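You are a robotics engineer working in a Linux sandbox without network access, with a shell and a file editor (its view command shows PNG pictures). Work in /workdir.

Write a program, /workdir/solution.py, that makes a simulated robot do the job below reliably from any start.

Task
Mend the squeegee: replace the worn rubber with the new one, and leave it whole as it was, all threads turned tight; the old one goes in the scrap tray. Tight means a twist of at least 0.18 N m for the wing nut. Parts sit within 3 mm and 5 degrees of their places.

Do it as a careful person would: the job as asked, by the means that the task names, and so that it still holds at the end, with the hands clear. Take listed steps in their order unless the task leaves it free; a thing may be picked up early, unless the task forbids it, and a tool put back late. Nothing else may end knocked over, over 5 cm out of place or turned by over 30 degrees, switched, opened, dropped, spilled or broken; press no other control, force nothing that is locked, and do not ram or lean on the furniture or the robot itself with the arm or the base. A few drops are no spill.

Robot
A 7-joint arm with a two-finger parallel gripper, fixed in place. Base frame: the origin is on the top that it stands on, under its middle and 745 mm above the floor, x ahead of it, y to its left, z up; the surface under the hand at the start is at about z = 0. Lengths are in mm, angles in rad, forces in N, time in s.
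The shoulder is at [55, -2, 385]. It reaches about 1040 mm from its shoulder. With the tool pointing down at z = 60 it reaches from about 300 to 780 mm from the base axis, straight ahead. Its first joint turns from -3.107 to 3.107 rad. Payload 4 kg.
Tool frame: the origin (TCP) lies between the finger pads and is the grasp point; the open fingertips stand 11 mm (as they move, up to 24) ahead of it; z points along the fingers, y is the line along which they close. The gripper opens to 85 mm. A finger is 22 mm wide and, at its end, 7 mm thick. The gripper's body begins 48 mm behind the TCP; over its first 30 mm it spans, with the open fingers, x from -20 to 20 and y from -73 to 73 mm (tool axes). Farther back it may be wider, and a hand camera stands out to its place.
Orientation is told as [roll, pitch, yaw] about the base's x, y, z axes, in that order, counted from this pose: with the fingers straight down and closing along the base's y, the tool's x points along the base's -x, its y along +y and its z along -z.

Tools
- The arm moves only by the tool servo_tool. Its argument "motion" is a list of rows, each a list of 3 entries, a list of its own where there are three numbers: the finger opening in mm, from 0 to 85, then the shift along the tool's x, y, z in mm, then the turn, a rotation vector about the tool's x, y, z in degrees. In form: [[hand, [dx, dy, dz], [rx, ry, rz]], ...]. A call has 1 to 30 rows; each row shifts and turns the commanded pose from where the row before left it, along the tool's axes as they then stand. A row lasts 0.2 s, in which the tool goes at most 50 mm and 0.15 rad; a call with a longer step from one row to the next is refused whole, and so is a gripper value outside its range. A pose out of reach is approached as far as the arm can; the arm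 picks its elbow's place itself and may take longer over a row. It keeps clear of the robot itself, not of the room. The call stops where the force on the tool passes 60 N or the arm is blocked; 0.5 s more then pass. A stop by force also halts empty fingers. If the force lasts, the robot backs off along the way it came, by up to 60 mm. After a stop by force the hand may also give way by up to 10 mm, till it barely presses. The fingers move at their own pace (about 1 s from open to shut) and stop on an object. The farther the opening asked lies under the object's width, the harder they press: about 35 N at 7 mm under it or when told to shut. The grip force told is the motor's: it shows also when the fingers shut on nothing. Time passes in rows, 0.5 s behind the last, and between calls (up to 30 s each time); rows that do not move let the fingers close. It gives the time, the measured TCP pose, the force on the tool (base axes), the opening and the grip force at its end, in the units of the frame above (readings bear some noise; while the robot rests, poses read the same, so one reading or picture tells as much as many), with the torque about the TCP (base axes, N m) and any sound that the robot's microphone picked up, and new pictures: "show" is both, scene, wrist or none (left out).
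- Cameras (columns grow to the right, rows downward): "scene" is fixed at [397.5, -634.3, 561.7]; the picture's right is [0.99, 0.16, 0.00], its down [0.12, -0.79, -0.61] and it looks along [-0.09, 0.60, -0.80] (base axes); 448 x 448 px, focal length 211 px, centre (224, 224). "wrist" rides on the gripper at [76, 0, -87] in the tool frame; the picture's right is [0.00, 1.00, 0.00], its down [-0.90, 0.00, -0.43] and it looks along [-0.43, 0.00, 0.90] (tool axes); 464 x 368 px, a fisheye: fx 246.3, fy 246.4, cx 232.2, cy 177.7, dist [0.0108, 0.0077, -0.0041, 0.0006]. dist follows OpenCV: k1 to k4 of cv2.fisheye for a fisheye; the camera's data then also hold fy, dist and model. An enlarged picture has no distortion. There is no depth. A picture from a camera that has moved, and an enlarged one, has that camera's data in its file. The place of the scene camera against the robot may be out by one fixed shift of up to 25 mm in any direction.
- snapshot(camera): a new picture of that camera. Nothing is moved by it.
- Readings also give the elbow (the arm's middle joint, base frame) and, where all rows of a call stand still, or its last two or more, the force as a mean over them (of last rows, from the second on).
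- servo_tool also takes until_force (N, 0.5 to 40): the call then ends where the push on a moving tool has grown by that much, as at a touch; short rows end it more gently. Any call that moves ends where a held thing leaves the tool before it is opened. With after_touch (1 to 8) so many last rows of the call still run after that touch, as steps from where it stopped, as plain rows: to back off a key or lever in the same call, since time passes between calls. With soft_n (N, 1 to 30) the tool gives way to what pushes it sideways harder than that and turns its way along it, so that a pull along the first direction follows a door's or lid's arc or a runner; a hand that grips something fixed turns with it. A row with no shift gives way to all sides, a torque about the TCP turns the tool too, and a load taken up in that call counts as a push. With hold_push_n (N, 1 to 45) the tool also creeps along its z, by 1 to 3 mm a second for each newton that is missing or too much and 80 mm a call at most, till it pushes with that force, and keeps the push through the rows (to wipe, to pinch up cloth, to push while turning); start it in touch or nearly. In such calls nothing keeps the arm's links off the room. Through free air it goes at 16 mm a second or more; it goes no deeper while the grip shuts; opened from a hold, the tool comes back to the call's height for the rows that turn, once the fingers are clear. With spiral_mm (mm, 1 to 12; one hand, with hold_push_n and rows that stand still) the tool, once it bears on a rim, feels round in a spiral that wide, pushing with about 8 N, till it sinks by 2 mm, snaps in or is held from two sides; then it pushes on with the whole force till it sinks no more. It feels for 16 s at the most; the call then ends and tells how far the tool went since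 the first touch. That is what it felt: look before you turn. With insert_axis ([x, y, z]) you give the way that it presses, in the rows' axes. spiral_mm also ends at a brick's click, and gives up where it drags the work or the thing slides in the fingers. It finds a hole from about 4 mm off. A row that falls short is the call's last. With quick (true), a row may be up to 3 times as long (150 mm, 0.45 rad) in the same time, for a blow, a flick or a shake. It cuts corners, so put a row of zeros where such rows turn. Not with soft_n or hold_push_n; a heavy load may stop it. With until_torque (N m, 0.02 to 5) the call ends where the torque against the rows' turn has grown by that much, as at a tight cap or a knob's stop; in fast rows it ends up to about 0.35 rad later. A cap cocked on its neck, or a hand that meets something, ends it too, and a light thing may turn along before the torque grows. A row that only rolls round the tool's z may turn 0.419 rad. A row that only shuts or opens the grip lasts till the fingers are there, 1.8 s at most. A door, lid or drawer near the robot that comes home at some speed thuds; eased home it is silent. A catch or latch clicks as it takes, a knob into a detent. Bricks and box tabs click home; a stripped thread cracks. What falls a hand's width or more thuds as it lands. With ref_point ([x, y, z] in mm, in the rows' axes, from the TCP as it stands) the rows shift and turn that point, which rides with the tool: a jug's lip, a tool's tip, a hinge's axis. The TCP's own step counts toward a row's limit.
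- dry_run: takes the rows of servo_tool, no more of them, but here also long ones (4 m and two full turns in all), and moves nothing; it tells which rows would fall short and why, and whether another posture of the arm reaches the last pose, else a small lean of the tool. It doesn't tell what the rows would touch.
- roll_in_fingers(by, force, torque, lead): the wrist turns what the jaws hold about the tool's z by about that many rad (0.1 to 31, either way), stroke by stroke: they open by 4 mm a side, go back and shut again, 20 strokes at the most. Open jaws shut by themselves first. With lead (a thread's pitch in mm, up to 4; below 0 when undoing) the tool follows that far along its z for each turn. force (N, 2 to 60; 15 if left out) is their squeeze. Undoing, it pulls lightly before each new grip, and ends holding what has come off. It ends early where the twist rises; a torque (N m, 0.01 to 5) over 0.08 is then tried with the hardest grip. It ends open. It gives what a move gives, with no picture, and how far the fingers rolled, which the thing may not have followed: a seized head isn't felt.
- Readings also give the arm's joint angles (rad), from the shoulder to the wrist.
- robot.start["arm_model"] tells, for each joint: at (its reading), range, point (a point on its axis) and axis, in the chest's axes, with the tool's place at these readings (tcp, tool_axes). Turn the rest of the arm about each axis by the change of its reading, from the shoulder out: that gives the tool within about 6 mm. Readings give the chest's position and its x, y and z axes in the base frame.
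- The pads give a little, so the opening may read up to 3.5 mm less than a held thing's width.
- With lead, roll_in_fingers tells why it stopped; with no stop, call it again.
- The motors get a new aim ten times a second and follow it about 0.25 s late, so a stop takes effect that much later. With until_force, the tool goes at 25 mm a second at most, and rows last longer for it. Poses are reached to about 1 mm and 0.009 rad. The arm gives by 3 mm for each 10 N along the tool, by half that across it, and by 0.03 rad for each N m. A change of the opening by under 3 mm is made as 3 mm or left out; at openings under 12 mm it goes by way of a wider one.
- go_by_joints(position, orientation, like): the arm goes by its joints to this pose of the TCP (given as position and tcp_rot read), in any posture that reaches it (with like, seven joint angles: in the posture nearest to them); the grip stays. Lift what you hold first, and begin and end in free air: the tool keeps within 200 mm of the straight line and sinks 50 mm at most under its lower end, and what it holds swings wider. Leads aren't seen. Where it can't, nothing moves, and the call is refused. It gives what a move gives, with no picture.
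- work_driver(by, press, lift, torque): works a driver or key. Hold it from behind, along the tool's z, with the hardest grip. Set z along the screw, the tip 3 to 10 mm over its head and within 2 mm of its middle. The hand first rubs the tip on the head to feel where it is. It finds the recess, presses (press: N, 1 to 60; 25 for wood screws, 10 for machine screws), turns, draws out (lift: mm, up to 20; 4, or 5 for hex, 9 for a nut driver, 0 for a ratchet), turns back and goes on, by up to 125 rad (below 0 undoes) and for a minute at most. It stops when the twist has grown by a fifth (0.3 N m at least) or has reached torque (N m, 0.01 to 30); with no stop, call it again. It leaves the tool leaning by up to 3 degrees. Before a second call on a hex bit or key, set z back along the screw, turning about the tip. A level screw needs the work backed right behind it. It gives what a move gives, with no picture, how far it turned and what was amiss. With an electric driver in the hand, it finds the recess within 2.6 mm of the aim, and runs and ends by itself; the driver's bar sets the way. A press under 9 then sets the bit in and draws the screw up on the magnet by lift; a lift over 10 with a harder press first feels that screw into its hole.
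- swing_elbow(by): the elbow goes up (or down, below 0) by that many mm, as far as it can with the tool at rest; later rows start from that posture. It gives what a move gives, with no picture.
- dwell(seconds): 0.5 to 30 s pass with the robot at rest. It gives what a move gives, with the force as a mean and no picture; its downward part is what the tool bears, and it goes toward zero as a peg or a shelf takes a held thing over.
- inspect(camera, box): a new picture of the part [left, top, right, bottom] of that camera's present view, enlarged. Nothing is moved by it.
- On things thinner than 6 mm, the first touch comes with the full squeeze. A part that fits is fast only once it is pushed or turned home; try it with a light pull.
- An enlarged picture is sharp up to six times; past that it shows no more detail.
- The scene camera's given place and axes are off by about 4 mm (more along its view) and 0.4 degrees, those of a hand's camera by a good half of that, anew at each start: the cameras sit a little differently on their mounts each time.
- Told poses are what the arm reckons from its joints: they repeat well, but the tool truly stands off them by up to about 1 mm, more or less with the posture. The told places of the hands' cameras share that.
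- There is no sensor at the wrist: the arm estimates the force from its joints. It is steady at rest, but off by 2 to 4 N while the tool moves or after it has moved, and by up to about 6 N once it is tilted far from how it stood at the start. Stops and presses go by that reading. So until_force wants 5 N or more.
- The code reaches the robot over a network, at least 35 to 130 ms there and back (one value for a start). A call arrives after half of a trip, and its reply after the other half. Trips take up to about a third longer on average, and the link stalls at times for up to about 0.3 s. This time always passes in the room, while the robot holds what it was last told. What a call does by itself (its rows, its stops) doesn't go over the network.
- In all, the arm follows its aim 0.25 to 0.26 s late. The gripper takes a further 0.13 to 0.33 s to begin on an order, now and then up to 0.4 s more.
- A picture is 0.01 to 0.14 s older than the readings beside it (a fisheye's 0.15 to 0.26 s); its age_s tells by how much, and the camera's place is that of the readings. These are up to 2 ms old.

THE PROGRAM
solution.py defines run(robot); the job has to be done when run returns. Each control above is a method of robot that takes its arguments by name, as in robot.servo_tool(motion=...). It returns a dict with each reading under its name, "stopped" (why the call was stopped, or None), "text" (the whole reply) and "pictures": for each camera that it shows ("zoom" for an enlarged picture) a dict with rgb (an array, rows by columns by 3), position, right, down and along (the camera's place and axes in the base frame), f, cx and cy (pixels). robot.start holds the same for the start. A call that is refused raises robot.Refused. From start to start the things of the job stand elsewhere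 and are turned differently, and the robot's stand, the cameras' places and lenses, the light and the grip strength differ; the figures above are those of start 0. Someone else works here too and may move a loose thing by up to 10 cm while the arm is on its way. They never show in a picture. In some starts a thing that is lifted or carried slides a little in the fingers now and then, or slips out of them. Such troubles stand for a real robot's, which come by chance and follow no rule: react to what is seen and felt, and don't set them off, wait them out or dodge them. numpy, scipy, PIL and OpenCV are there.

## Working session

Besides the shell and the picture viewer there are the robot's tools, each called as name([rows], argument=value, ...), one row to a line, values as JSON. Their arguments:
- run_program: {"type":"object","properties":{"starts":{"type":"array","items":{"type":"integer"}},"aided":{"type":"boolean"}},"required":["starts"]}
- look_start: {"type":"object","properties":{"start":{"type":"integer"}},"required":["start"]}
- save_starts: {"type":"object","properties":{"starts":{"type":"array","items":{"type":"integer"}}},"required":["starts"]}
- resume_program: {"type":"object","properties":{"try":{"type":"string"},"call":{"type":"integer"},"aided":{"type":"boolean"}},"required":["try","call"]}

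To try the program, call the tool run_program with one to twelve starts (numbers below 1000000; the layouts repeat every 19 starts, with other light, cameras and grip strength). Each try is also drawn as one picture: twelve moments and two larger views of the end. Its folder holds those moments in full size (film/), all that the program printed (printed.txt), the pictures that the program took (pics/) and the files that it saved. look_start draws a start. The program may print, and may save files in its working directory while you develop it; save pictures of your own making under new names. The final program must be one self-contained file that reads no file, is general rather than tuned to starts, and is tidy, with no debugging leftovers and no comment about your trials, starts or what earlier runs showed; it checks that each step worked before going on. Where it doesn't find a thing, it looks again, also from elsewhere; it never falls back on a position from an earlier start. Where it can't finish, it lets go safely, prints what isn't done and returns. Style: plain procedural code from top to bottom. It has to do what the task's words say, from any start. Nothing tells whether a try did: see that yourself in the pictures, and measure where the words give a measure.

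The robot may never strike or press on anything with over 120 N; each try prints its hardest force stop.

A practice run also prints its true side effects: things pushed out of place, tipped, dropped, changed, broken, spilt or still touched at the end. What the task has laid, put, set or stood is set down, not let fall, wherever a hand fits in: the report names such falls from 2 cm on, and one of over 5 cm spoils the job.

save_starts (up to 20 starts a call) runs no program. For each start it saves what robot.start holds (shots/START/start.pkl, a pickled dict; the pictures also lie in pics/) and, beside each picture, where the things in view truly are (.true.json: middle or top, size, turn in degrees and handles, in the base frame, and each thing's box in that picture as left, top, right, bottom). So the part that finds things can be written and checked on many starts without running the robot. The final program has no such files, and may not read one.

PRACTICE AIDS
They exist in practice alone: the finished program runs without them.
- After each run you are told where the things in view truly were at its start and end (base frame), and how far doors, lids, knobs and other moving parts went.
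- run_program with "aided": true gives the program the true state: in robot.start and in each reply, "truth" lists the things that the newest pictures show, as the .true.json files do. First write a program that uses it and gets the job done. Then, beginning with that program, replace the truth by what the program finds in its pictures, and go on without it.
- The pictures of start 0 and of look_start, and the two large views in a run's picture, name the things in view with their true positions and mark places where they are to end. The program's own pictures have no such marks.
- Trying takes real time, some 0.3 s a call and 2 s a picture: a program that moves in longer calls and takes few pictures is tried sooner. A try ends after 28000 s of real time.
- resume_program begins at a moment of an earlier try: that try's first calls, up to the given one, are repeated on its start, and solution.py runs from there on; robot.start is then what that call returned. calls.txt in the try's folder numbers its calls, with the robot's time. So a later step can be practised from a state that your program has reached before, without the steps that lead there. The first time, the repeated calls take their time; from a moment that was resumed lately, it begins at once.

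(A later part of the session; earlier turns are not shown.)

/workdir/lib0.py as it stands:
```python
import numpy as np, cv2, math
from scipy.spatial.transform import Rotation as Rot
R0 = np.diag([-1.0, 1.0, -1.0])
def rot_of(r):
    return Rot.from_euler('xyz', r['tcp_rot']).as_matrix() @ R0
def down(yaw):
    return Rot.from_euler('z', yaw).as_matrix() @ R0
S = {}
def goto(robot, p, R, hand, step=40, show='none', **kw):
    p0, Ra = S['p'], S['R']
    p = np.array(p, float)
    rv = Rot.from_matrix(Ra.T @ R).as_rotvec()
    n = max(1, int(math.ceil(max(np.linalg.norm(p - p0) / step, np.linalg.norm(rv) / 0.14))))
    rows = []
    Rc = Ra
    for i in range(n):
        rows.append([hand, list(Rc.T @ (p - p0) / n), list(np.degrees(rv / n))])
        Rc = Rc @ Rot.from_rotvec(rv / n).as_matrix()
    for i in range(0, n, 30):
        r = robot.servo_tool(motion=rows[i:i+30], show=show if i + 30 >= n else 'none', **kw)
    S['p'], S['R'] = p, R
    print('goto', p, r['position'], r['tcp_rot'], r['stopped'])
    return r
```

run_program(starts=[0], aided=true)

```text
start 0: the program ran to its end; ended at 13 s after 16 calls; force stops 0; side effects: none; picture: runs/002_start0/film.png
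truly, at the start (base frame, mm): new rubber middle [48.0, -285.0, 14.0], turned -118.0 degrees; clamp bar middle [360.0, -235.0, 39.0], turned 0.0 degrees; wing nut middle [285.0, -235.0, 54.0], turned 0.0 degrees; wing nut middle [360.0, -235.0, 54.0], turned 0.0 degrees; wing nut middle [435.0, -235.0, 54.0], turned 0.0 degrees; worn rubber middle [360.0, -246.0, 29.0], turned 0.0 degrees; scrap top [680.0, -235.0, 4.0], turned 0.0 degrees; wooden rest middle [-1.0, -192.0, 8.0], turned 7.0 degrees; squeegee handle middle [360.0, -200.0, 34.0], turned 0.0 degrees
truly, at the end (base frame, mm): new rubber middle [48.0, -285.0, 14.0], turned -118.0 degrees; clamp bar middle [360.0, -235.0, 39.0], turned 0.0 degrees; wing nut middle [285.0, -235.0, 54.0], turned 0.0 degrees; wing nut middle [360.0, -235.0, 54.0], turned 0.0 degrees; wing nut middle [435.0, -235.0, 54.0], turned 0.0 degrees; worn rubber middle [360.0, -246.0, 29.0], turned 0.0 degrees; scrap top [680.0, -235.0, 4.0], turned 0.0 degrees; wooden rest middle [-1.0, -192.0, 8.0], turned 7.0 degrees; squeegee handle middle [360.0, -200.0, 34.0], turned 0.0 degrees
goto [ 360. -235.  250.] [360.2, -234.5, 250.0] [0.002, 0.002, 1.573] None
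clock: 3.2
position: [360.2, -234.5, 250.0]
tcp_rot: [0.002, 0.002, 1.573]
contact_force: [-1.5, 1.7, -1.2]
wrist_torque: [-0.35, -0.13, 0.07]
grip_width: 85.1
grasp_force: 0.0
joint angles: [-0.927, 0.401, -0.349, 1.95, 0.188, 0.822, -1.094]
elbow: [153.0, -133.1, 773.0]
joints allow a turn about the tool's z of: [3.316, -5.236]
chest position: [-0.0, -0.2, 384.8]
chest axes: [[1.0, 0.0, 0.0], [0.0, 1.0, 0.0], [0.0, 0.0, 1.0]]
goto [ 360. -235.  120.] [360.4, -235.2, 120.3] [0.0, 0.0, 1.571] None
goto [ 360. -270.  110.] [359.8, -270.8, 110.4] [0.0, 0.0, 1.569] None
goto [ 360. -270.  200.] [360.5, -270.1, 200.5] [-0.001, 0.003, 1.569] None
goto [ 360. -290.  200.] [360.1, -290.8, 200.5] [-0.002, -0.787, 1.574] None
goto [ 360. -270.  200.] [360.1, -270.4, 200.5] [-0.004, 0.002, 1.569] None
goto [  50. -320.  150.] [49.6, -320.9, 150.8] [-0.004, 0.0, 1.569] None
```

```bash
cd /workdir; ls -R runs/002_start0; cat runs/002_start0/calls.txt; cat runs/002_start0/pics/*zoom.json | head -20; python3 -c "
import cv2,glob
for f in sorted(glob.glob('runs/002_start0/pics/*.png')): print(f,cv2.imread(f).shape)"
```

```text
runs/002_start0:
calls.txt
film
film.png
pics
printed.txt
solution.py

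runs/002_start0/film:
00_0s.png
01_3s.png
02_3s.png
03_5s.png
04_5s.png
05_5s.png
06_5s.png
07_8s.png
08_8s.png
09_13s.png
10_13s.png
11_13s.png

runs/002_start0/pics:
000_scene.json
000_scene.png
000_wrist.json
000_wrist.png
001_zoom.json
001_zoom.png
002_zoom.json
002_zoom.png
003_zoom.json
003_zoom.png
004_zoom.json
004_zoom.png
005_scene.json
005_scene.png
005_wrist.json
005_wrist.png
006_zoom.json
006_zoom.png
007_scene.json
007_scene.png
007_wrist.json
007_wrist.png
008_zoom.json
008_zoom.png
009_scene.json
009_scene.png
009_wrist.json
009_wrist.png
010_zoom.json
010_zoom.png
012_scene.json
012_scene.png
012_wrist.json
012_wrist.png
013_zoom.json
013_zoom.png
015_scene.json
015_scene.png
015_wrist.json
015_wrist.png
016_zoom.json
016_zoom.png
1 0.0 s inspect
2 0.1 s inspect
3 0.2 s inspect
4 0.2 s inspect
5 3.2 s servo_tool
6 3.2 s inspect
7 4.6 s servo_tool
8 4.7 s inspect
9 5.4 s servo_tool
10 5.5 s inspect
11 6.7 s servo_tool
12 8.4 s servo_tool
13 8.5 s inspect
14 10.3 s servo_tool
15 12.6 s servo_tool
16 12.6 s inspect
{"position": [397.5, -634.3, 561.7], "right": [0.9878, 0.1554, 0.0], "down": [0.1237, -0.786, -0.6057], "along": [-0.0942, 0.5984, -0.7957], "f": 756.4, "cx": 139.8, "cy": 525.1, "age_s": 0.025}{"position": [397.5, -634.3, 561.7], "right": [0.9878, 0.1554, 0.0], "down": [0.1237, -0.786, -0.6057], "along": [-0.0942, 0.5984, -0.7957], "f": 2101.0, "cx": 388.3, "cy": 1234.5, "age_s": 0.018}{"position": [397.5, -634.3, 561.7], "right": [0.9878, 0.1554, 0.0], "down": [0.1237, -0.786, -0.6057], "along": [-0.0942, 0.5984, -0.7957], "f": 995.2, "cx": 207.5, "cy": 266.4, "age_s": 0.045}{"position": [397.5, -634.3, 561.7], "right": [0.9878, 0.1554, 0.0], "down": [0.1237, -0.786, -0.6057], "along": [-0.0942, 0.5984, -0.7957], "f": 1050.5, "cx": 691.9, "cy":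 231.5, "age_s": 0.028}{"position": [361.1, -309.4, 337.6], "right": [-1.0, -0.0019, 0.0009], "down": [-0.0014, 0.9036, 0.4285], "along": [-0.0016, 0.4285, -0.9036], "f": 441.5, "cx": 232.3, "cy": 462.9, "age_s": 0.186}{"position": [360.8, -310.5, 207.2], "right": [-1.0, 0.001, 0.0007], "down": [0.0011, 0.9028, 0.4301], "along": [-0.0002, 0.4301, -0.9028], "f": 522.2, "cx": 232.2, "cy": 238.4, "age_s": 0.178}{"position": [360.5, -346.0, 197.6], "right": [-1.0, 0.0015, 0.0003], "down": [0.0016, 0.9025, 0.4307], "along": [0.0004, 0.4307, -0.9025], "f": 903.2, "cx": 232.5, "cy": 340.1, "age_s": 0.172}{"position": [360.9, -405.5, 208.0], "right": [-1.0, -0.0021, -0.002], "down": [-0.0025, 0.3316, 0.9434], "along": [-0.0013, 0.9434, -0.3316], "f": 353.6, "cx": 232.2, "cy": 285.0, "age_s": 0.186}{"position": [49.9, -396.5, 238.0], "right": [-1.0, 0.0009, -0.0031], "down": [-0.0004, 0.9024, 0.4309], "along": [0.0032, 0.4309, -0.9024], "f": 332.7, "cx": 232.2, "cy": 314.7, "age_s": 0.18}runs/002_start0/pics/000_scene.png (448, 448, 3)
runs/002_start0/pics/000_wrist.png (368, 464, 3)
runs/002_start0/pics/001_zoom.png (448, 448, 3)
runs/002_start0/pics/002_zoom.png (448, 448, 3)
runs/002_start0/pics/003_zoom.png (448, 448, 3)
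runs/002_start0/pics/004_zoom.png (448, 448, 3)
runs/002_start0/pics/005_scene.png (448, 448, 3)
runs/002_start0/pics/005_wrist.png (368, 464, 3)
runs/002_start0/pics/006_zoom.png (464, 464, 3)
runs/002_start0/pics/007_scene.png (448, 448, 3)
runs/002_start0/pics/007_wrist.png (368, 464, 3)
runs/002_start0/pics/008_zoom.png (464, 464, 3)
runs/002_start0/pics/009_scene.png (448, 448, 3)
runs/002_start0/pics/009_wrist.png (368, 464, 3)
runs/002_start0/pics/010_zoom.png (464, 464, 3)
runs/002_start0/pics/012_scene.png (448, 448, 3)
runs/002_start0/pics/012_wrist.png (368, 464, 3)
runs/002_start0/pics/013_zoom.png (464, 464, 3)
runs/002_start0/pics/015_scene.png (448, 448, 3)
runs/002_start0/pics/015_wrist.png (368, 464, 3)
runs/002_start0/pics/016_zoom.png (464, 464, 3)
```

```bash
cd /workdir; cat > mont.py <<'EOF'
import sys,cv2,numpy as np,os
def mont(files,out,cols=3,scale=1.0):
    ims=[]
    for f in files:
        a=cv2.imread(f) if isinstance(f,str) else f
        if scale!=1: a=cv2.resize(a,None,fx=scale,fy=scale,interpolation=cv2.INTER_CUBIC if scale>1 else cv2.INTER_AREA)
        if isinstance(f,str): cv2.putText(a,'/'.join(f.split('/')[-3::2])[:-4],(4,14),0,0.45,(0,255,255),1)
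        ims.append(a)
    h=max(a.shape[0] for a in ims); w=max(a.shape[1] for a in ims)
    rows=(len(ims)+cols-1)//cols
    m=np.zeros((rows*h,cols*w,3),np.uint8)
    for i,a in enumerate(ims): m[i//cols*h:i//cols*h+a.shape[0], i%cols*w:i%cols*w+a.shape[1]]=a
    cv2.imwrite(out,m)
if __name__=='__main__':
    mont(sys.argv[4:],sys.argv[1],int(sys.argv[2]),float(sys.argv[3]))
EOF
P=runs/002_start0/pics; python3 mont.py tmp/a.png 2 1.6 $P/00[1-4]_zoom.png;  python3 mont.py tmp/b.png 3 1.3 $P/005_wrist.png $P/006_zoom.png $P/007_wrist.png $P/008_zoom.png $P/010_zoom.png $P/012_wrist.png $P/013_zoom.png $P/015_wrist.png $P/016_zoom.png
```

```text
(no output)
```

View /workdir/tmp/a.png

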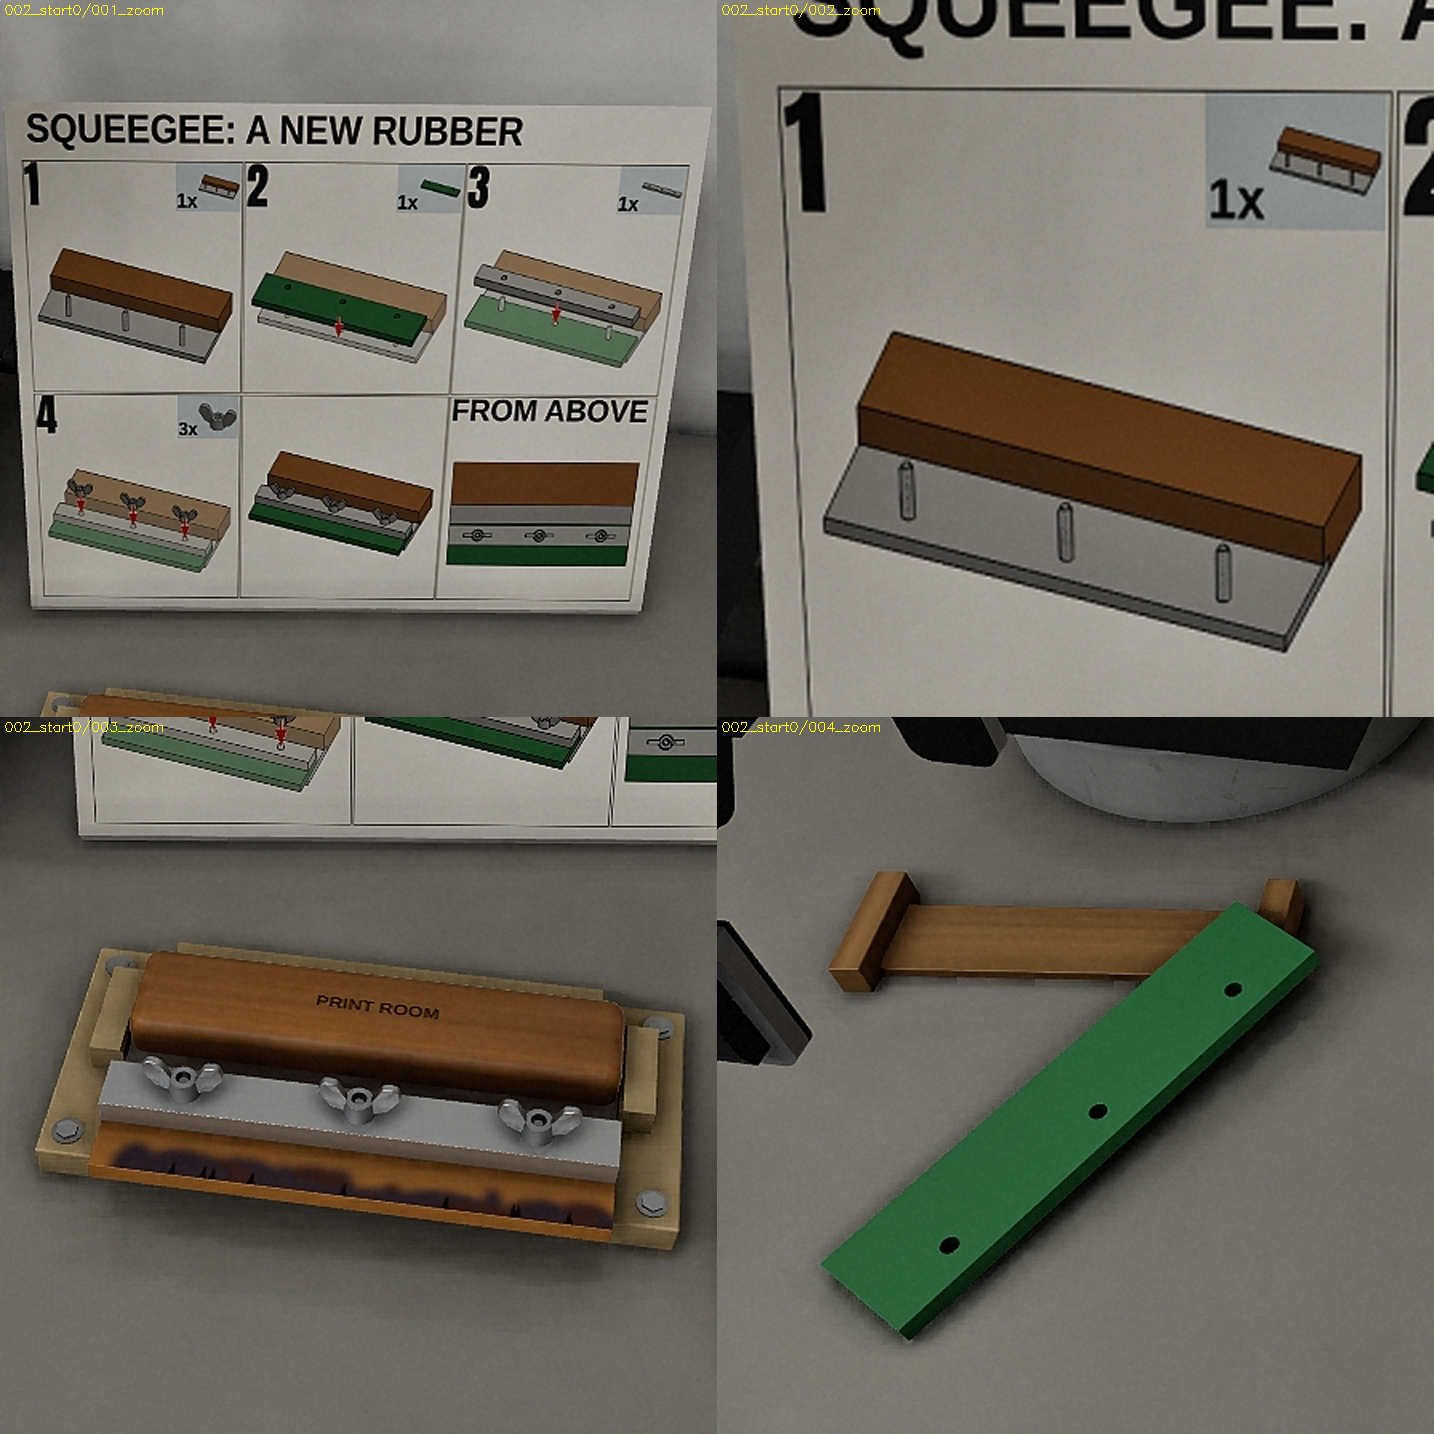

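View /workdir/tmp/b.png

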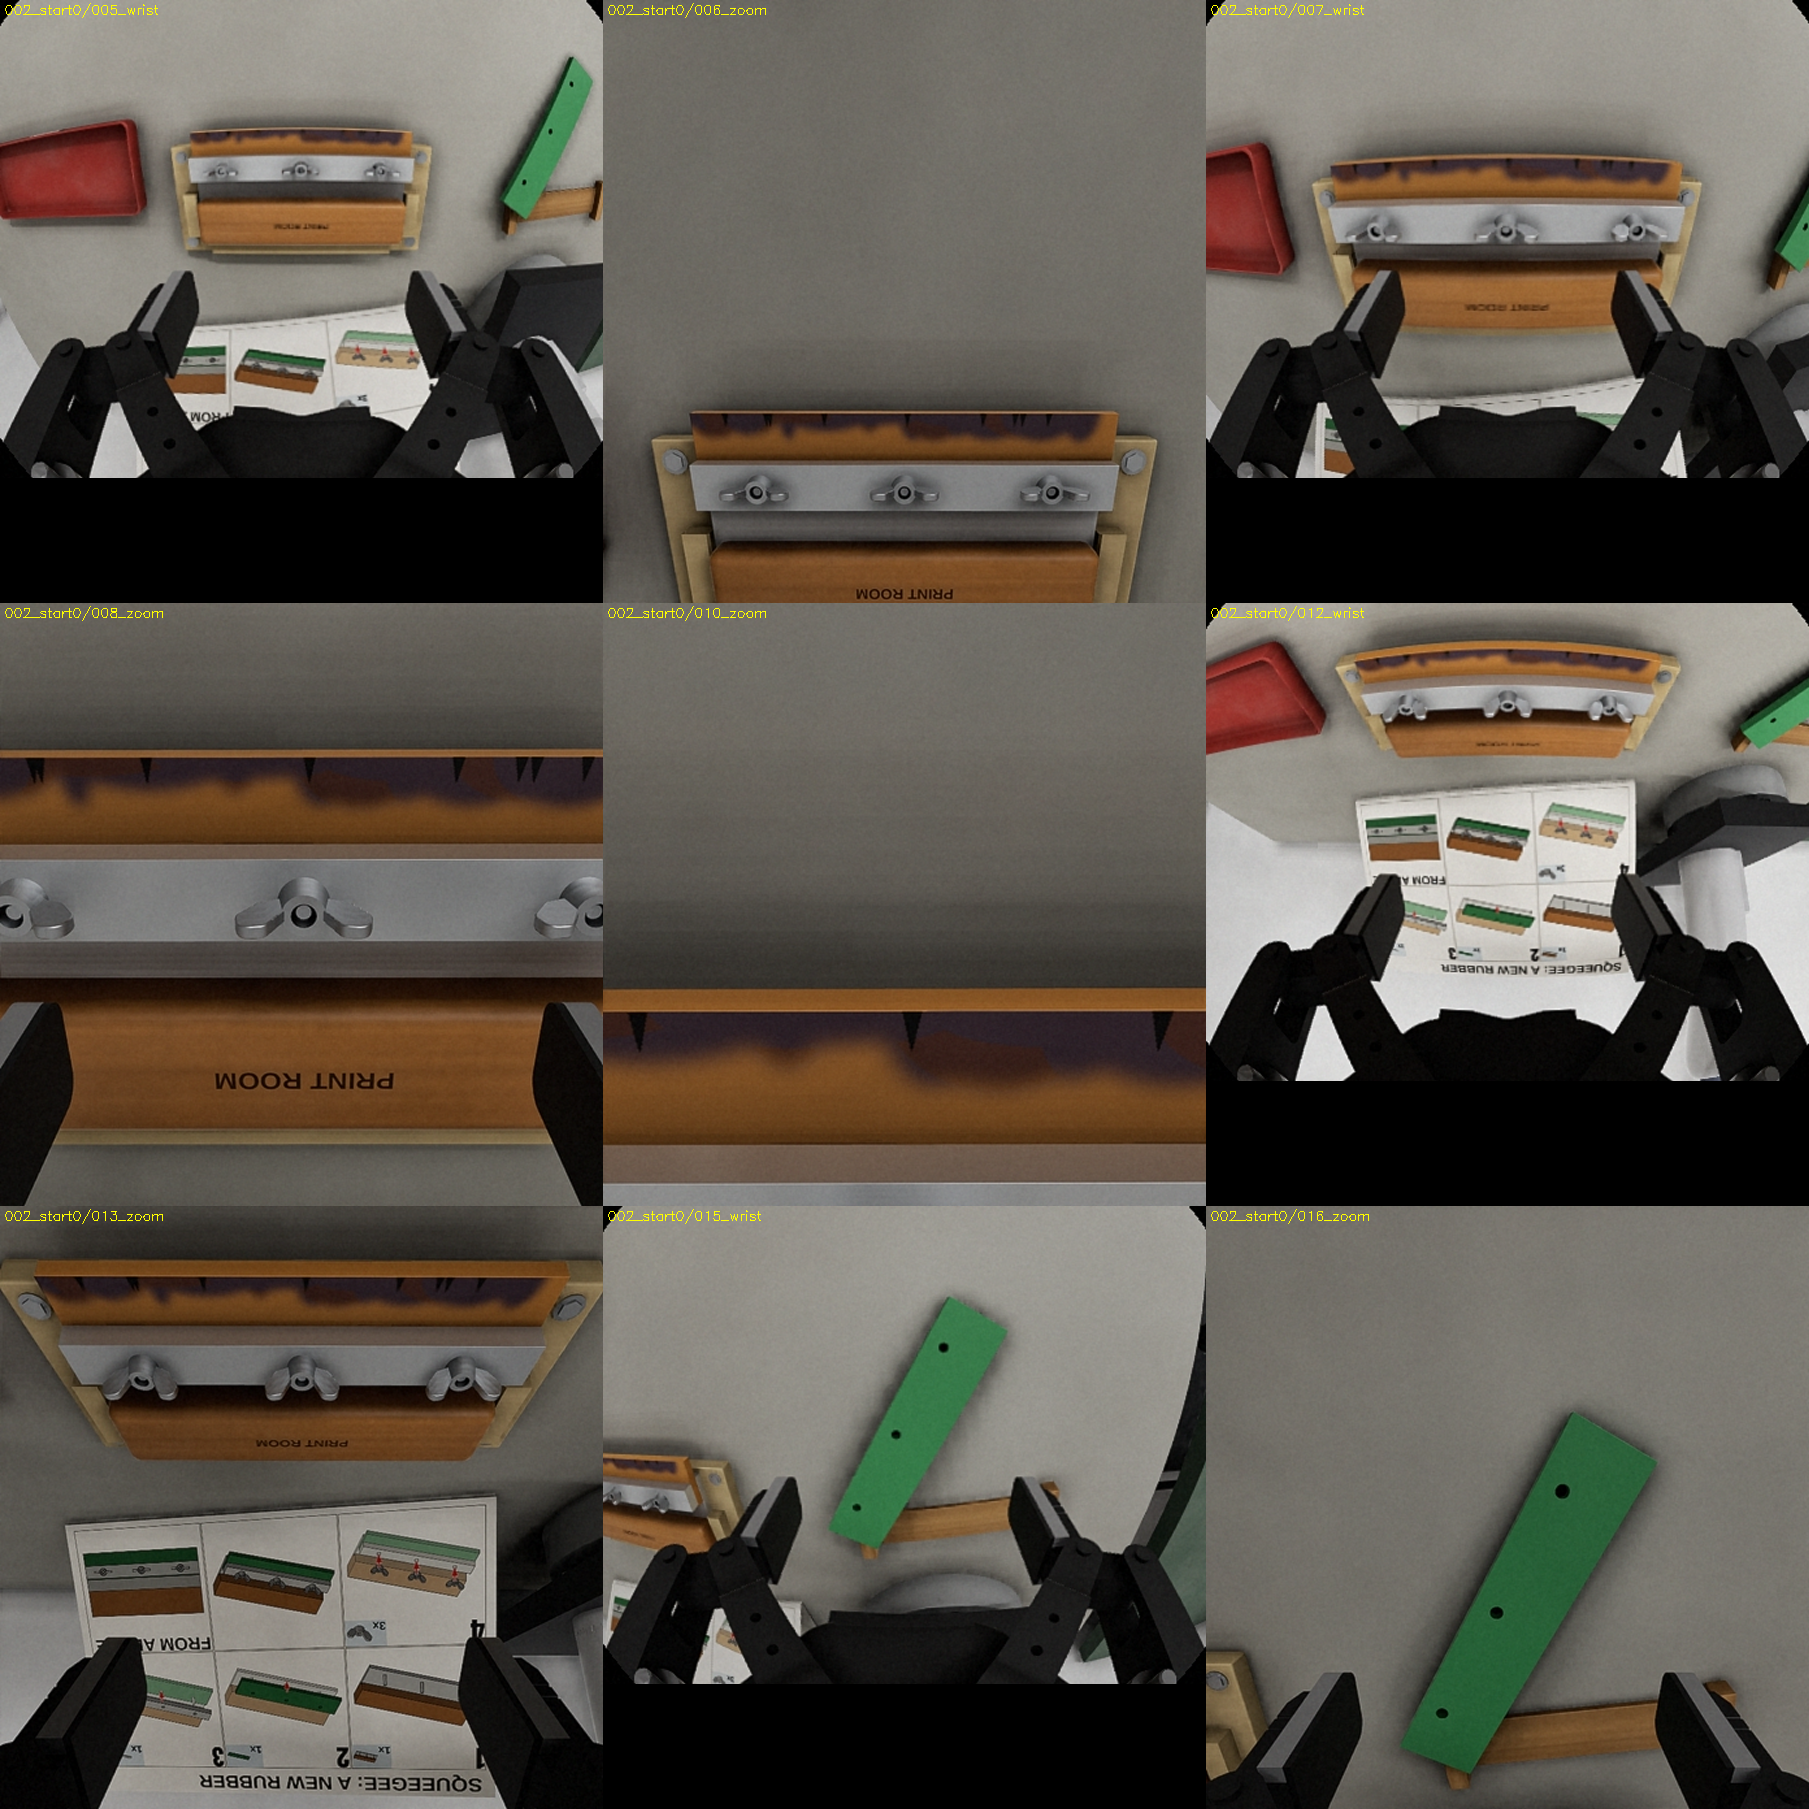

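```bash
cd /workdir; cat >> lib0.py <<'EOF'
def show(tag, r):
    print(tag, 't', r['clock'], 'p', r['position'], 'rot', r['tcp_rot'], 'F', r['contact_force'], 'T', r['wrist_torque'], 'w', r['grip_width'], 'g', r['grasp_force'], 'j7', r['joint angles'][6], r['stopped'] or '')
def sync(r):
    S['p'] = np.array(r['position']); S['R'] = rot_of(r)
def tr(r, name):
    t = r.get('truth') or []
    if isinstance(t, dict): t = t['things']
    return [(x['centre'], x['yaw'], x['tilt']) for x in t if x['name'] == name]
EOF
cat lib0.py > solution.py; cat >> solution.py <<'EOF'
import time
def run(robot):
    s = robot.start
    print(s['truth'])
    sync(s)
    R = down(0)
    for w in (85, 60, 50, 35, 24, 14, 0):
        r = goto(robot, [360, -360, 45], R, w)
        r = robot.servo_tool(motion=[[w,[0,0,0],[0,0,0]]]*5, show='none'); show('pre', r)
        r = robot.servo_tool(motion=[[w,[0,0,1.5],[0,0,0]]]*28, until_force=6, show='none'); show('touch', r)
        if w==85: print(r['text'])
        r = robot.dwell(seconds=0.5); show('dwell', r)
        sync(r)
    r = goto(robot, [360, -360, 100], R, 30)
    for k in range(6):
        r = robot.servo_tool(motion=[[30,[0,0,0],[0,0,0]]], show='none'); show('zero', r)
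    for k in range(6):
        r = robot.servo_tool(motion=[[30,[0.3,0,0],[0,0,0]]], show='none'); show('x.3', r)
    sync(r)
    r = goto(robot, [360, -235, 100], R, 30, show='both')
    for k in range(3):
        r = robot.servo_tool(motion=[[30,[0,0,0],[0,0,22.5]]]*4, show='none'); show('turn', r); print(r['joint angles'], r['elbow'])
    for k in range(6):
        r = robot.servo_tool(motion=[[30,[0,0,0],[0,0,-22.5]]]*4, show='none'); show('turn', r); print(r['joint angles'], r['elbow'])
    print(r['text'])
EOF
```

```text
(no output)
```

run_program(starts=[0], aided=true)

```text
start 0: the program ran to its end; ended at 87 s after 51 calls; force stops 0; side effects: none; picture: runs/003_start0/film.png
truly, at the start (base frame, mm): new rubber middle [48.0, -285.0, 14.0], turned -118.0 degrees; clamp bar middle [360.0, -235.0, 39.0], turned 0.0 degrees; wing nut middle [285.0, -235.0, 54.0], turned 0.0 degrees; wing nut middle [360.0, -235.0, 54.0], turned 0.0 degrees; wing nut middle [435.0, -235.0, 54.0], turned 0.0 degrees; worn rubber middle [360.0, -246.0, 29.0], turned 0.0 degrees; scrap top [680.0, -235.0, 4.0], turned 0.0 degrees; wooden rest middle [-1.0, -192.0, 8.0], turned 7.0 degrees; squeegee handle middle [360.0, -200.0, 34.0], turned 0.0 degrees
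truly, at the end (base frame, mm): new rubber middle [48.0, -285.0, 14.0], turned -118.0 degrees; clamp bar middle [360.0, -235.0, 39.0], turned 0.0 degrees; wing nut middle [285.0, -235.0, 54.0], turned 0.0 degrees; wing nut middle [360.0, -235.0, 54.0], turned 0.0 degrees; wing nut middle [435.0, -235.0, 54.0], turned 0.0 degrees; worn rubber middle [360.0, -246.0, 29.0], turned 0.0 degrees; scrap top [680.0, -235.0, 4.0], turned 0.0 degrees; squeegee handle middle [360.0, -200.0, 34.0], turned 0.0 degrees; leaflet middle [380.0, 82.0, 133.0], turned 8.0 degrees; scrap tray middle [680.0, -235.0, 13.0], turned 0.0 degrees; wooden rest middle [-1.0, -192.0, 8.0], turned 7.0 degrees
5, -0.24, -0.02] w 30.0 g 0.1 j7 -2.084 
goto [ 360. -235.  100.] [360.2, -234.4, 100.2] [-0.002, 0.0, -0.002] None
turn t 72.3 p [360.4, -234.7, 99.7] rot [-0.002, -0.002, -1.573] F [-2.1, 2.9, -0.6] T [-0.49, -0.13, -0.01] w 30.0 g 0.0 j7 -3.065 
[-0.134, 0.838, 0.775, 2.105, -1.037, 0.648, -3.065] [372.0, -49.1, 663.0]
turn t 74.5 p [360.5, -234.6, 100.3] rot [0.003, 0.0, -1.862] F [-1.8, 1.1, 0.8] T [-0.24, -0.17, 0.02] w 30.0 g 0.1 j7 -3.056 
[0.166, 1.431, 1.578, 2.117, -1.45, 1.504, -3.056] [474.1, 57.2, 437.0]
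turn t 75.7 p [360.3, -234.6, 100.2] rot [0.003, 0.0, -1.873] F [-1.4, 0.8, 0.3] T [-0.15, -0.05, -0.02] w 30.0 g 0.0 j7 -3.058 
[0.166, 1.513, 1.656, 2.117, -1.48, 1.614, -3.058] [477.0, 57.0, 401.9]
turn t 77.7 p [360.5, -235.1, 100.0] rot [-0.002, -0.005, -0.298] F [-1.5, 1.5, 0.2] T [-0.29, -0.11, -0.04] w 30.0 g 0.1 j7 -1.71 
[-0.073, 0.881, 0.881, 2.112, -1.124, 0.723, -1.71] [385.9, -32.2, 648.9]
turn t 79.3 p [360.9, -234.4, 100.0] rot [0.002, 0.003, 1.272] F [0.2, 2.3, -0.3] T [-0.31, -0.01, 0.0] w 30.0 g 0.0 j7 -0.805 
[-0.49, 0.714, 0.241, 2.091, -0.419, 0.382, -0.805] [301.0, -135.0, 702.0]
turn t 80.9 p [360.8, -234.4, 100.0] rot [0.002, 0.003, 2.85] F [-1.2, 1.6, 1.1] T [-0.2, -0.16, 0.13] w 30.0 g 0.0 j7 0.178 
[-0.74, 0.712, -0.105, 2.084, 0.202, 0.351, 0.178] [259.0, -189.1, 704.0]
turn t 82.5 p [360.4, -234.8, 100.1] rot [0.003, 0.002, -1.866] F [-1.4, 0.7, 0.1] T [-0.16, -0.18, -0.1] w 30.0 g 0.1 j7 1.211 
[-1.0, 0.775, -0.471, 2.073, 0.773, 0.468, 1.211] [213.1, -249.1, 687.9]
turn t 84.5 p [360.5, -234.8, 99.7] rot [-0.002, -0.005, -0.297] F [-1.5, 1.3, 0.3] T [-0.27, -0.08, 0.08] w 30.0 g 0.1 j7 2.295 
[-1.384, 1.169, -1.197, 2.063, 1.361, 1.068, 2.295] [122.0, -380.0, 555.0]
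turn t 87.1 p [360.0, -234.8, 99.4] rot [-0.003, 0.0, 0.548] F [-1.6, 2.2, 0.1] T [-0.36, -0.24, 0.17] w 30.0 g 0.0 j7 3.06 
[-1.424, 1.655, -1.695, 2.061, 1.59, 1.719, 3.06] [109.0, -417.0, 356.2]
clock: 87.1
position: [360.0, -234.8, 99.4]
tcp_rot: [-0.003, 0.0, 0.548]
contact_force: [-1.6, 2.2, 0.1]
wrist_torque: [-0.36, -0.24, 0.17]
grip_width: 30.0
grasp_force: 0.0
joint angles: [-1.424, 1.655, -1.695, 2.061, 1.59, 1.719, 3.06]
elbow: [109.0, -417.0, 356.2]
out of reach, approached as far as the arm can: row 3 (row 3: joint 7 at its end (1 is at the shoulder); short by 0.0 mm and 0.332 rad)
joints allow a turn about the tool's z of: [6.109, 0.0]
chest position: [-0.0, -0.2, 384.8]
chest axes: [[1.0, 0.0, 0.0], [0.0, 1.0, 0.0], [0.0, 0.0, 1.0]]
```

```bash
cd /workdir; head -c 9000 runs/003_start0/printed.txt
```

```text
[{'name': 'new rubber', 'centre': [48.0, -285.0, 14.0], 'size': [220.0, 50.0, 9.0], 'yaw': -118.0, 'tilt': 5, 'foot_top_z': [0.0, 27.0]}, {'name': 'clamp bar', 'centre': [360.0, -235.0, 39.0], 'size': [220.0, 24.0, 12.0], 'yaw': 0.0, 'tilt': 0, 'foot_top_z': [33.0, 45.0]}, {'name': 'wing nut', 'centre': [285.0, -235.0, 54.0], 'size': [34.0, 14.0, 19.0], 'yaw': 0.0, 'tilt': 0, 'foot_top_z': [45.0, 63.0]}, {'name': 'wing nut', 'centre': [360.0, -235.0, 54.0], 'size': [34.0, 14.0, 19.0], 'yaw': 0.0, 'tilt': 0, 'foot_top_z': [45.0, 63.0]}, {'name': 'wing nut', 'centre': [435.0, -235.0, 54.0], 'size': [34.0, 14.0, 19.0], 'yaw': 0.0, 'tilt': 0, 'foot_top_z': [45.0, 63.0]}, {'name': 'worn rubber', 'centre': [360.0, -246.0, 29.0], 'size': [220.0, 50.0, 9.0], 'yaw': 0.0, 'tilt': 0, 'foot_top_z': [24.0, 33.0]}, {'name': 'scrap', 'top': [680.0, -235.0, 4.0], 'size': [264.0, 104.0], 'yaw': 0.0}, {'name': 'wooden rest', 'centre': [-1.0, -192.0, 8.0], 'size': [194.0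, 60.0, 16.0], 'yaw': 7.0, 'tilt': 0, 'foot_top_z': [0.0, 16.0]}, {'name': 'squeegee handle', 'centre': [360.0, -200.0, 34.0], 'size': [220.0, 99.0, 36.0], 'yaw': 0.0, 'tilt': 0, 'foot_top_z': [16.0, 52.0]}]
goto [ 360. -360.   45.] [359.5, -360.6, 44.9] [-0.002, 0.002, 0.0] None
pre t 3.9 p [359.4, -360.2, 44.8] rot [0.0, 0.0, 0.0] F [-1.2, 2.2, 0.1] T [-0.4, -0.15, 0.01] w 85.1 g 0.1 j7 -2.142 
touch t 9.7 p [360.0, -360.2, 10.7] rot [0.0, 0.0, 0.0] F [-2.3, 1.0, 0.9] T [-0.18, -0.24, 0.01] w 85.1 g 0.1 j7 -2.157 stopped in row 26: the force on the tool changed by as much as was asked; the commanded pose now lies on the row's line, as far along as the tool got
clock: 9.7
position: [360.0, -360.2, 10.7]
tcp_rot: [0.0, 0.0, 0.0]
contact_force: [-2.3, 1.0, 0.9]
wrist_torque: [-0.18, -0.24, 0.01]
grip_width: 85.1
grasp_force: 0.1
joint angles: [-0.845, 0.997, 0.052, 1.772, -0.12, 0.377, -2.157]
elbow: [290.9, -268.1, 613.2]
joints allow a turn about the tool's z of: [1.745, -6.283]
chest position: [-0.0, -0.2, 384.8]
chest axes: [[1.0, 0.0, 0.0], [0.0, 1.0, 0.0], [0.0, 0.0, 1.0]]
stopped in row 26: the force on the tool changed by as much as was asked; the commanded pose now lies on the row's line, as far along as the tool got
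dwell t 10.8 p [360.0, -360.2, 10.7] rot [0.0, 0.0, 0.0] F [-2.2, 0.9, 0.6] T [-0.17, -0.25, 0.01] w 85.1 g 0.2 j7 -2.157 
goto [ 360. -360.   45.] [360.0, -359.7, 45.2] [0.002, 0.0, 0.0] None
pre t 13.6 p [360.0, -359.6, 45.1] rot [0.002, 0.002, 0.0] F [0.1, 1.4, -1.9] T [-0.24, 0.05, -0.01] w 60.4 g 0.1 j7 -2.154 
touch t 18.2 p [360.3, -360.3, 18.9] rot [0.0, 0.0, 0.0] F [-1.3, 2.2, -0.1] T [-0.35, -0.11, 0.13] w 60.4 g 0.1 j7 -2.142 stopped in row 20: the force on the tool changed by as much as was asked; the commanded pose now lies on the row's line, as far along as the tool got
dwell t 19.2 p [360.3, -360.3, 18.9] rot [0.0, 0.0, 0.0] F [-1.2, 1.8, -0.3] T [-0.35, -0.12, 0.14] w 60.4 g 0.0 j7 -2.142 
goto [ 360. -360.   45.] [359.1, -359.3, 44.8] [0.002, 0.0, 0.0] None
pre t 22.1 p [359.2, -359.4, 44.9] rot [0.0, 0.0, 0.0] F [-2.0, 1.2, -0.4] T [-0.14, -0.32, 0.03] w 50.4 g 0.1 j7 -2.14 
touch t 26.3 p [359.5, -359.6, 20.9] rot [0.0, 0.0, 0.0] F [-3.2, 2.9, 2.1] T [-0.39, -0.37, -0.03] w 50.4 g 0.0 j7 -2.129 stopped in row 18: the force on the tool changed by as much as was asked; the commanded pose now lies on the row's line, as far along as the tool got
dwell t 27.4 p [359.6, -359.7, 20.9] rot [0.0, 0.0, 0.0] F [-3.0, 2.7, 1.8] T [-0.38, -0.37, -0.02] w 50.4 g 0.1 j7 -2.129 
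goto [ 360. -360.   45.] [360.2, -360.1, 44.8] [0.0, 0.0, 0.0] None
pre t 30.2 p [360.2, -360.1, 44.7] rot [0.0, 0.0, 0.0] F [-1.3, 1.8, -1.0] T [-0.36, -0.17, 0.0] w 35.1 g 0.2 j7 -2.128 
touch t 34.0 p [359.8, -359.7, 23.0] rot [0.0, 0.0, 0.0] F [-1.7, 2.1, 1.4] T [-0.27, -0.15, 0.06] w 35.1 g 0.1 j7 -2.117 stopped in row 16: the force on the tool changed by as much as was asked; the commanded pose now lies on the row's line, as far along as the tool got
dwell t 35.1 p [359.9, -359.9, 23.0] rot [0.0, 0.0, 0.0] F [-1.6, 2.0, 1.1] T [-0.27, -0.16, 0.06] w 35.1 g 0.1 j7 -2.117 
goto [ 360. -360.   45.] [359.9, -360.1, 45.4] [0.0, 0.0, 0.0] None
pre t 37.9 p [359.9, -360.1, 45.3] rot [0.0, 0.0, 0.0] F [-3.1, 2.8, 0.3] T [-0.49, -0.37, -0.04] w 24.3 g 0.1 j7 -2.115 
touch t 41.9 p [360.2, -360.0, 24.0] rot [0.0, 0.0, 0.0] F [-2.3, 1.4, 1.2] T [-0.31, -0.27, 0.09] w 24.3 g 0.0 j7 -2.105 stopped in row 17: the force on the tool changed by as much as was asked; the commanded pose now lies on the row's line, as far along as the tool got
dwell t 43.0 p [360.3, -360.1, 24.0] rot [0.0, 0.0, 0.0] F [-2.5, 1.5, 1.5] T [-0.3, -0.28, 0.09] w 24.3 g 0.1 j7 -2.105 
goto [ 360. -360.   45.] [359.4, -359.3, 44.6] [0.0, 0.0, 0.0] None
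pre t 45.9 p [359.4, -359.3, 44.6] rot [0.0, 0.0, 0.0] F [-1.0, 2.6, -0.2] T [-0.33, -0.2, 0.06] w 14.4 g 0.0 j7 -2.103 
touch t 49.7 p [359.4, -360.1, 24.2] rot [0.0, 0.0, 0.0] F [-2.9, 0.2, 1.3] T [-0.08, -0.38, -0.09] w 14.1 g 0.0 j7 -2.093 stopped in row 16: the force on the tool changed by as much as was asked; the commanded pose now lies on the row's line, as far along as the tool got
dwell t 50.7 p [359.5, -360.2, 24.2] rot [0.0, 0.0, 0.0] F [-2.8, 0.0, 1.0] T [-0.08, -0.39, -0.09] w 14.4 g 0.0 j7 -2.093 
goto [ 360. -360.   45.] [360.2, -358.9, 44.8] [0.0, 0.0, 0.0] None
pre t 53.5 p [360.2, -359.0, 44.8] rot [0.0, 0.0, 0.0] F [-2.7, 0.4, -0.2] T [-0.17, -0.25, 0.03] w 0.0 g 26.2 j7 -2.094 
touch t 57.3 p [360.5, -359.9, 24.0] rot [0.0, 0.0, 0.0] F [-1.5, 1.7, 0.8] T [-0.36, -0.03, 0.07] w 0.0 g 26.0 j7 -2.084 stopped in row 16: the force on the tool changed by as much as was asked; the commanded pose now lies on the row's line, as far along as the tool got
dwell t 58.4 p [360.6, -360.0, 24.0] rot [0.0, 0.0, 0.0] F [-1.4, 1.5, 0.4] T [-0.36, -0.04, 0.06] w 0.0 g 25.9 j7 -2.084 
goto [ 360. -360.  100.] [359.6, -359.5, 100.0] [0.0, 0.0, 0.0] None
zero t 60.6 p [359.5, -359.4, 99.7] rot [0.0, 0.0, 0.0] F [-1.1, 0.8, -1.1] T [-0.24, -0.15, -0.08] w 30.0 g 0.0 j7 -2.087 
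zero t 61.4 p [359.5, -359.4, 99.8] rot [0.0, 0.0, 0.0] F [-1.1, 0.8, -1.1] T [-0.25, -0.15, -0.08] w 30.0 g 0.0 j7 -2.087 
zero t 62.1 p [359.5, -359.4, 99.8] rot [0.0, 0.0, 0.0] F [-1.1, 0.8, -1.1] T [-0.25, -0.15, -0.08] w 30.0 g 0.0 j7 -2.087 
zero t 62.9 p [359.5, -359.4, 99.8] rot [0.0, 0.0, 0.0] F [-1.1, 0.8, -1.1] T [-0.25, -0.15, -0.08] w 30.0 g 0.0 j7 -2.087 
zero t 63.6 p [359.5, -359.4, 99.8] rot [0.0, 0.0, 0.0] F [-1.1, 0.8, -1.0] T [-0.24, -0.15, -0.08] w 30.0 g 0.1 j7 -2.087 
zero t 64.4 p [359.5, -359.4, 99.8] rot [0.0, 0.0, 0.0] F [-1.1, 0.7, -1.1] T [-0.24, -0.14, -0.08] w 30.0 g 0.1 j7 -2.087 
x.3 t 65.2 p [359.5, -359.4, 99.8] rot [0.0, 0.0, 0.0] F [-1.1, 0.8, -1.1] T [-0.25, -0.16, -0.08] w 30.0 g 0.0 j7 -2.087 
x.3 t 65.9 p [359.5, -359.4, 99.8] rot [0.0, 0.0, 0.0] F [-1.1, 0.8, -1.1] T [-0.25, -0.15, -0.08] w 30.0 g 0.0 j7 -2.087 
x.3 t 66.7 p [358.6, -359.6, 99.8] rot [0.0, 0.0, 0.0] F [-1.5, 1.2, -0.9] T [-0.32, -0.19, -0.02] w 30.0 g 0.0 j7 -2.086 
x.3 t 67.5 p [358.7, -359.6, 99.9] rot [0.0, 0.0, 0.0] F [-1.5, 1.3, -1.0] T [-0.33, -0.19, -0.01] w 30.0 g 0.0 j7 -2.086 
x.3 t 68.2 p [358.7, -359.6, 99.8] rot [0.0, 0.0, 0.0] F [-1.5, 1.3, -0.9] T [-0.33, -0.19, -0.01] w 30.0 g 0.1 j7 -2.086 
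x.3 t 69.0 p [357.5, -359.8, 99.9] rot [0.0, 0.0, 0.0] F [-2.1, 1.4, -0.7] T [-0.35, -0.24, -0.02] w 30.0 g 0.1 j7 -2.084 
goto [ 360. -235.  100.] [360.2, -234.4, 100.2] [-0.002, 0.0, -0.002] None
turn t 72.3 p [360.4, -234.7, 99.7] rot [-0.002, -0.002, -1.573] F [-2.1, 2.9, -0.6] T [-0.49, -0.13, -0.01] w 30.0 g 0.0 j7 -3.065 
[-0.134, 0.838, 0.775, 2.105, -1.037, 0.648, -3.065] [372.0, -49.1, 663.0]
turn t 74.5 p [360.5, -234.6, 100.3] rot [0.003, 0.0, -1.862] F [-1.8, 1.1, 0.8] T [-0.24, -0.17, 0.02] w 30.0 g 0.1 j7 -3.056 
[0.166, 1.431, 1.578, 2.117, -1.45, 1.504, -3.056] [474.1, 57.2, 437.0]
turn t 75.7 p [360.3, -234.6, 100.2] rot [0.003, 0.0, -1.873] F [-1.4, 0.8, 0.3] T [-0.15, -0.05, -0.02] w 30.0 g 0.0 j7 -3.058 
[0.166, 1.513, 1.656, 2.117, -1.48, 1.614, -3.058] [477.0, 57.0, 401.9]
turn t 77.7 p [360.5, -235.1, 100.0] rot [-0.002, -0.005, -0.298] F [-1.5, 1.5, 0.2] T [-0.29, -0.11, -0.04] w 30.0 g 0.1 j7 -1.71 
[-0.073, 0.881, 0.881, 2.112, -1.124, 0.723, -1.71] [385.9, -32.2, 648.9]
turn t 79.3 p [360.9, -234.4, 100.0] rot [0.002, 0.003, 1.272] F [0.2, 2.3, -0.3] T [-0.31, -0.01, 0.0] w 30.0 g 0.0 j7 -0.805 
[-0.49, 0.714, 0.241, 2.091, -0.419, 0.382, -0.805] [301.0, -135.0, 702.0]
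turn t 80.9 p [360.8, -234.4, 100.0] rot [0.002, 0.003, 2.85] F [-1.2, 1.6, 1.1] T [-0.2, -0.16, 0.13] w 30.0 g 0.0 j7 0.178 
[-0.74, 0.712, -0.105, 2.084, 0.202, 0.351, 0.178] [259.0, -189.1, 704.0]
turn t 82.5 p [360.4, -234.8, 100.1] rot [0.003, 0.002, -1.866] F [-1.4, 0.7, 0.1] T [-0.16, -0.18, -0.1] w 30.0 g 0.1 j7 1.211 
[-1.0, 0.775, -0.471, 2.073, 0.773, 0.468, 1.211] [213.1, -249.1, 687.9]
turn t 84.5 p [360.5, -234.8, 99.7] rot [-0.002, -0.005, -0.297] F [-1.5, 1.3, 0.3] T [-0.27, -0.08, 
```

```bash
cd /workdir; cat lib0.py > solution.py; cat >> solution.py <<'EOF'
Z=[0,0,0]
def run(robot):
    s = robot.start
    sync(s)
    r = goto(robot, [360, -235, 200], down(math.pi/2), 30)
    R = down(math.pi)
    r = goto(robot, [360, -235, 100], R, 30, show='wrist')
    robot.inspect(camera='wrist', box=[172, 180, 292, 300])
    r = goto(robot, [360, -235, 71], R, 30, step=10, show='wrist'); show('down', r)
    robot.inspect(camera='wrist', box=[172, 180, 292, 300])
    r = robot.servo_tool(motion=[[0,Z,Z]]*3, show='both'); show('shut', r)
    robot.inspect(camera='wrist', box=[172, 180, 292, 300])
    robot.inspect(camera='scene', box=[190, 160, 270, 240])
    for k in range(6):
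        r = robot.servo_tool(motion=[[0,Z,[0,0,-2]]], show='none'); show('turn', r)
    for k in range(8):
        r = robot.servo_tool(motion=[[0,[0,0,-0.06],[0,0,-21]]], show='none'); show('turn', r)
    r = robot.servo_tool(motion=[[26,Z,Z]], show='scene'); show('open', r); print(tr(r,'wing nut'), tr(r,'squeegee handle'))
    z=0
    for k in range(24):
        r = robot.servo_tool(motion=[[26,[0,0,-20],Z],[26,Z,Z]]+[[26,Z,[0,0,22.5]]]*8+[[26,Z,Z],[26,[0,0,20],Z],[26,Z,Z],[0,Z,Z],[0,Z,Z]], show='none'); show('grip', r)
        r = robot.servo_tool(motion=[[0,[0,0,-0.0625],[0,0,-22.5]]]*8, show='none'); show('turned', r)
        r = robot.servo_tool(motion=[[0,[0,0,-1.5],Z]], show='none'); show('pull', r)
        r = robot.servo_tool(motion=[[0,[0,0,1.5],Z],[26,Z,Z]], show='scene' if k%2 else 'none'); show('open', r); print(k, tr(r,'wing nut'), tr(r,'squeegee handle'))
    r = robot.servo_tool(motion=[[26,[0,0,-30],Z]], show='wrist')
    robot.inspect(camera='wrist', box=[172, 180, 292, 300])
EOF
```

```text
(no output)
```

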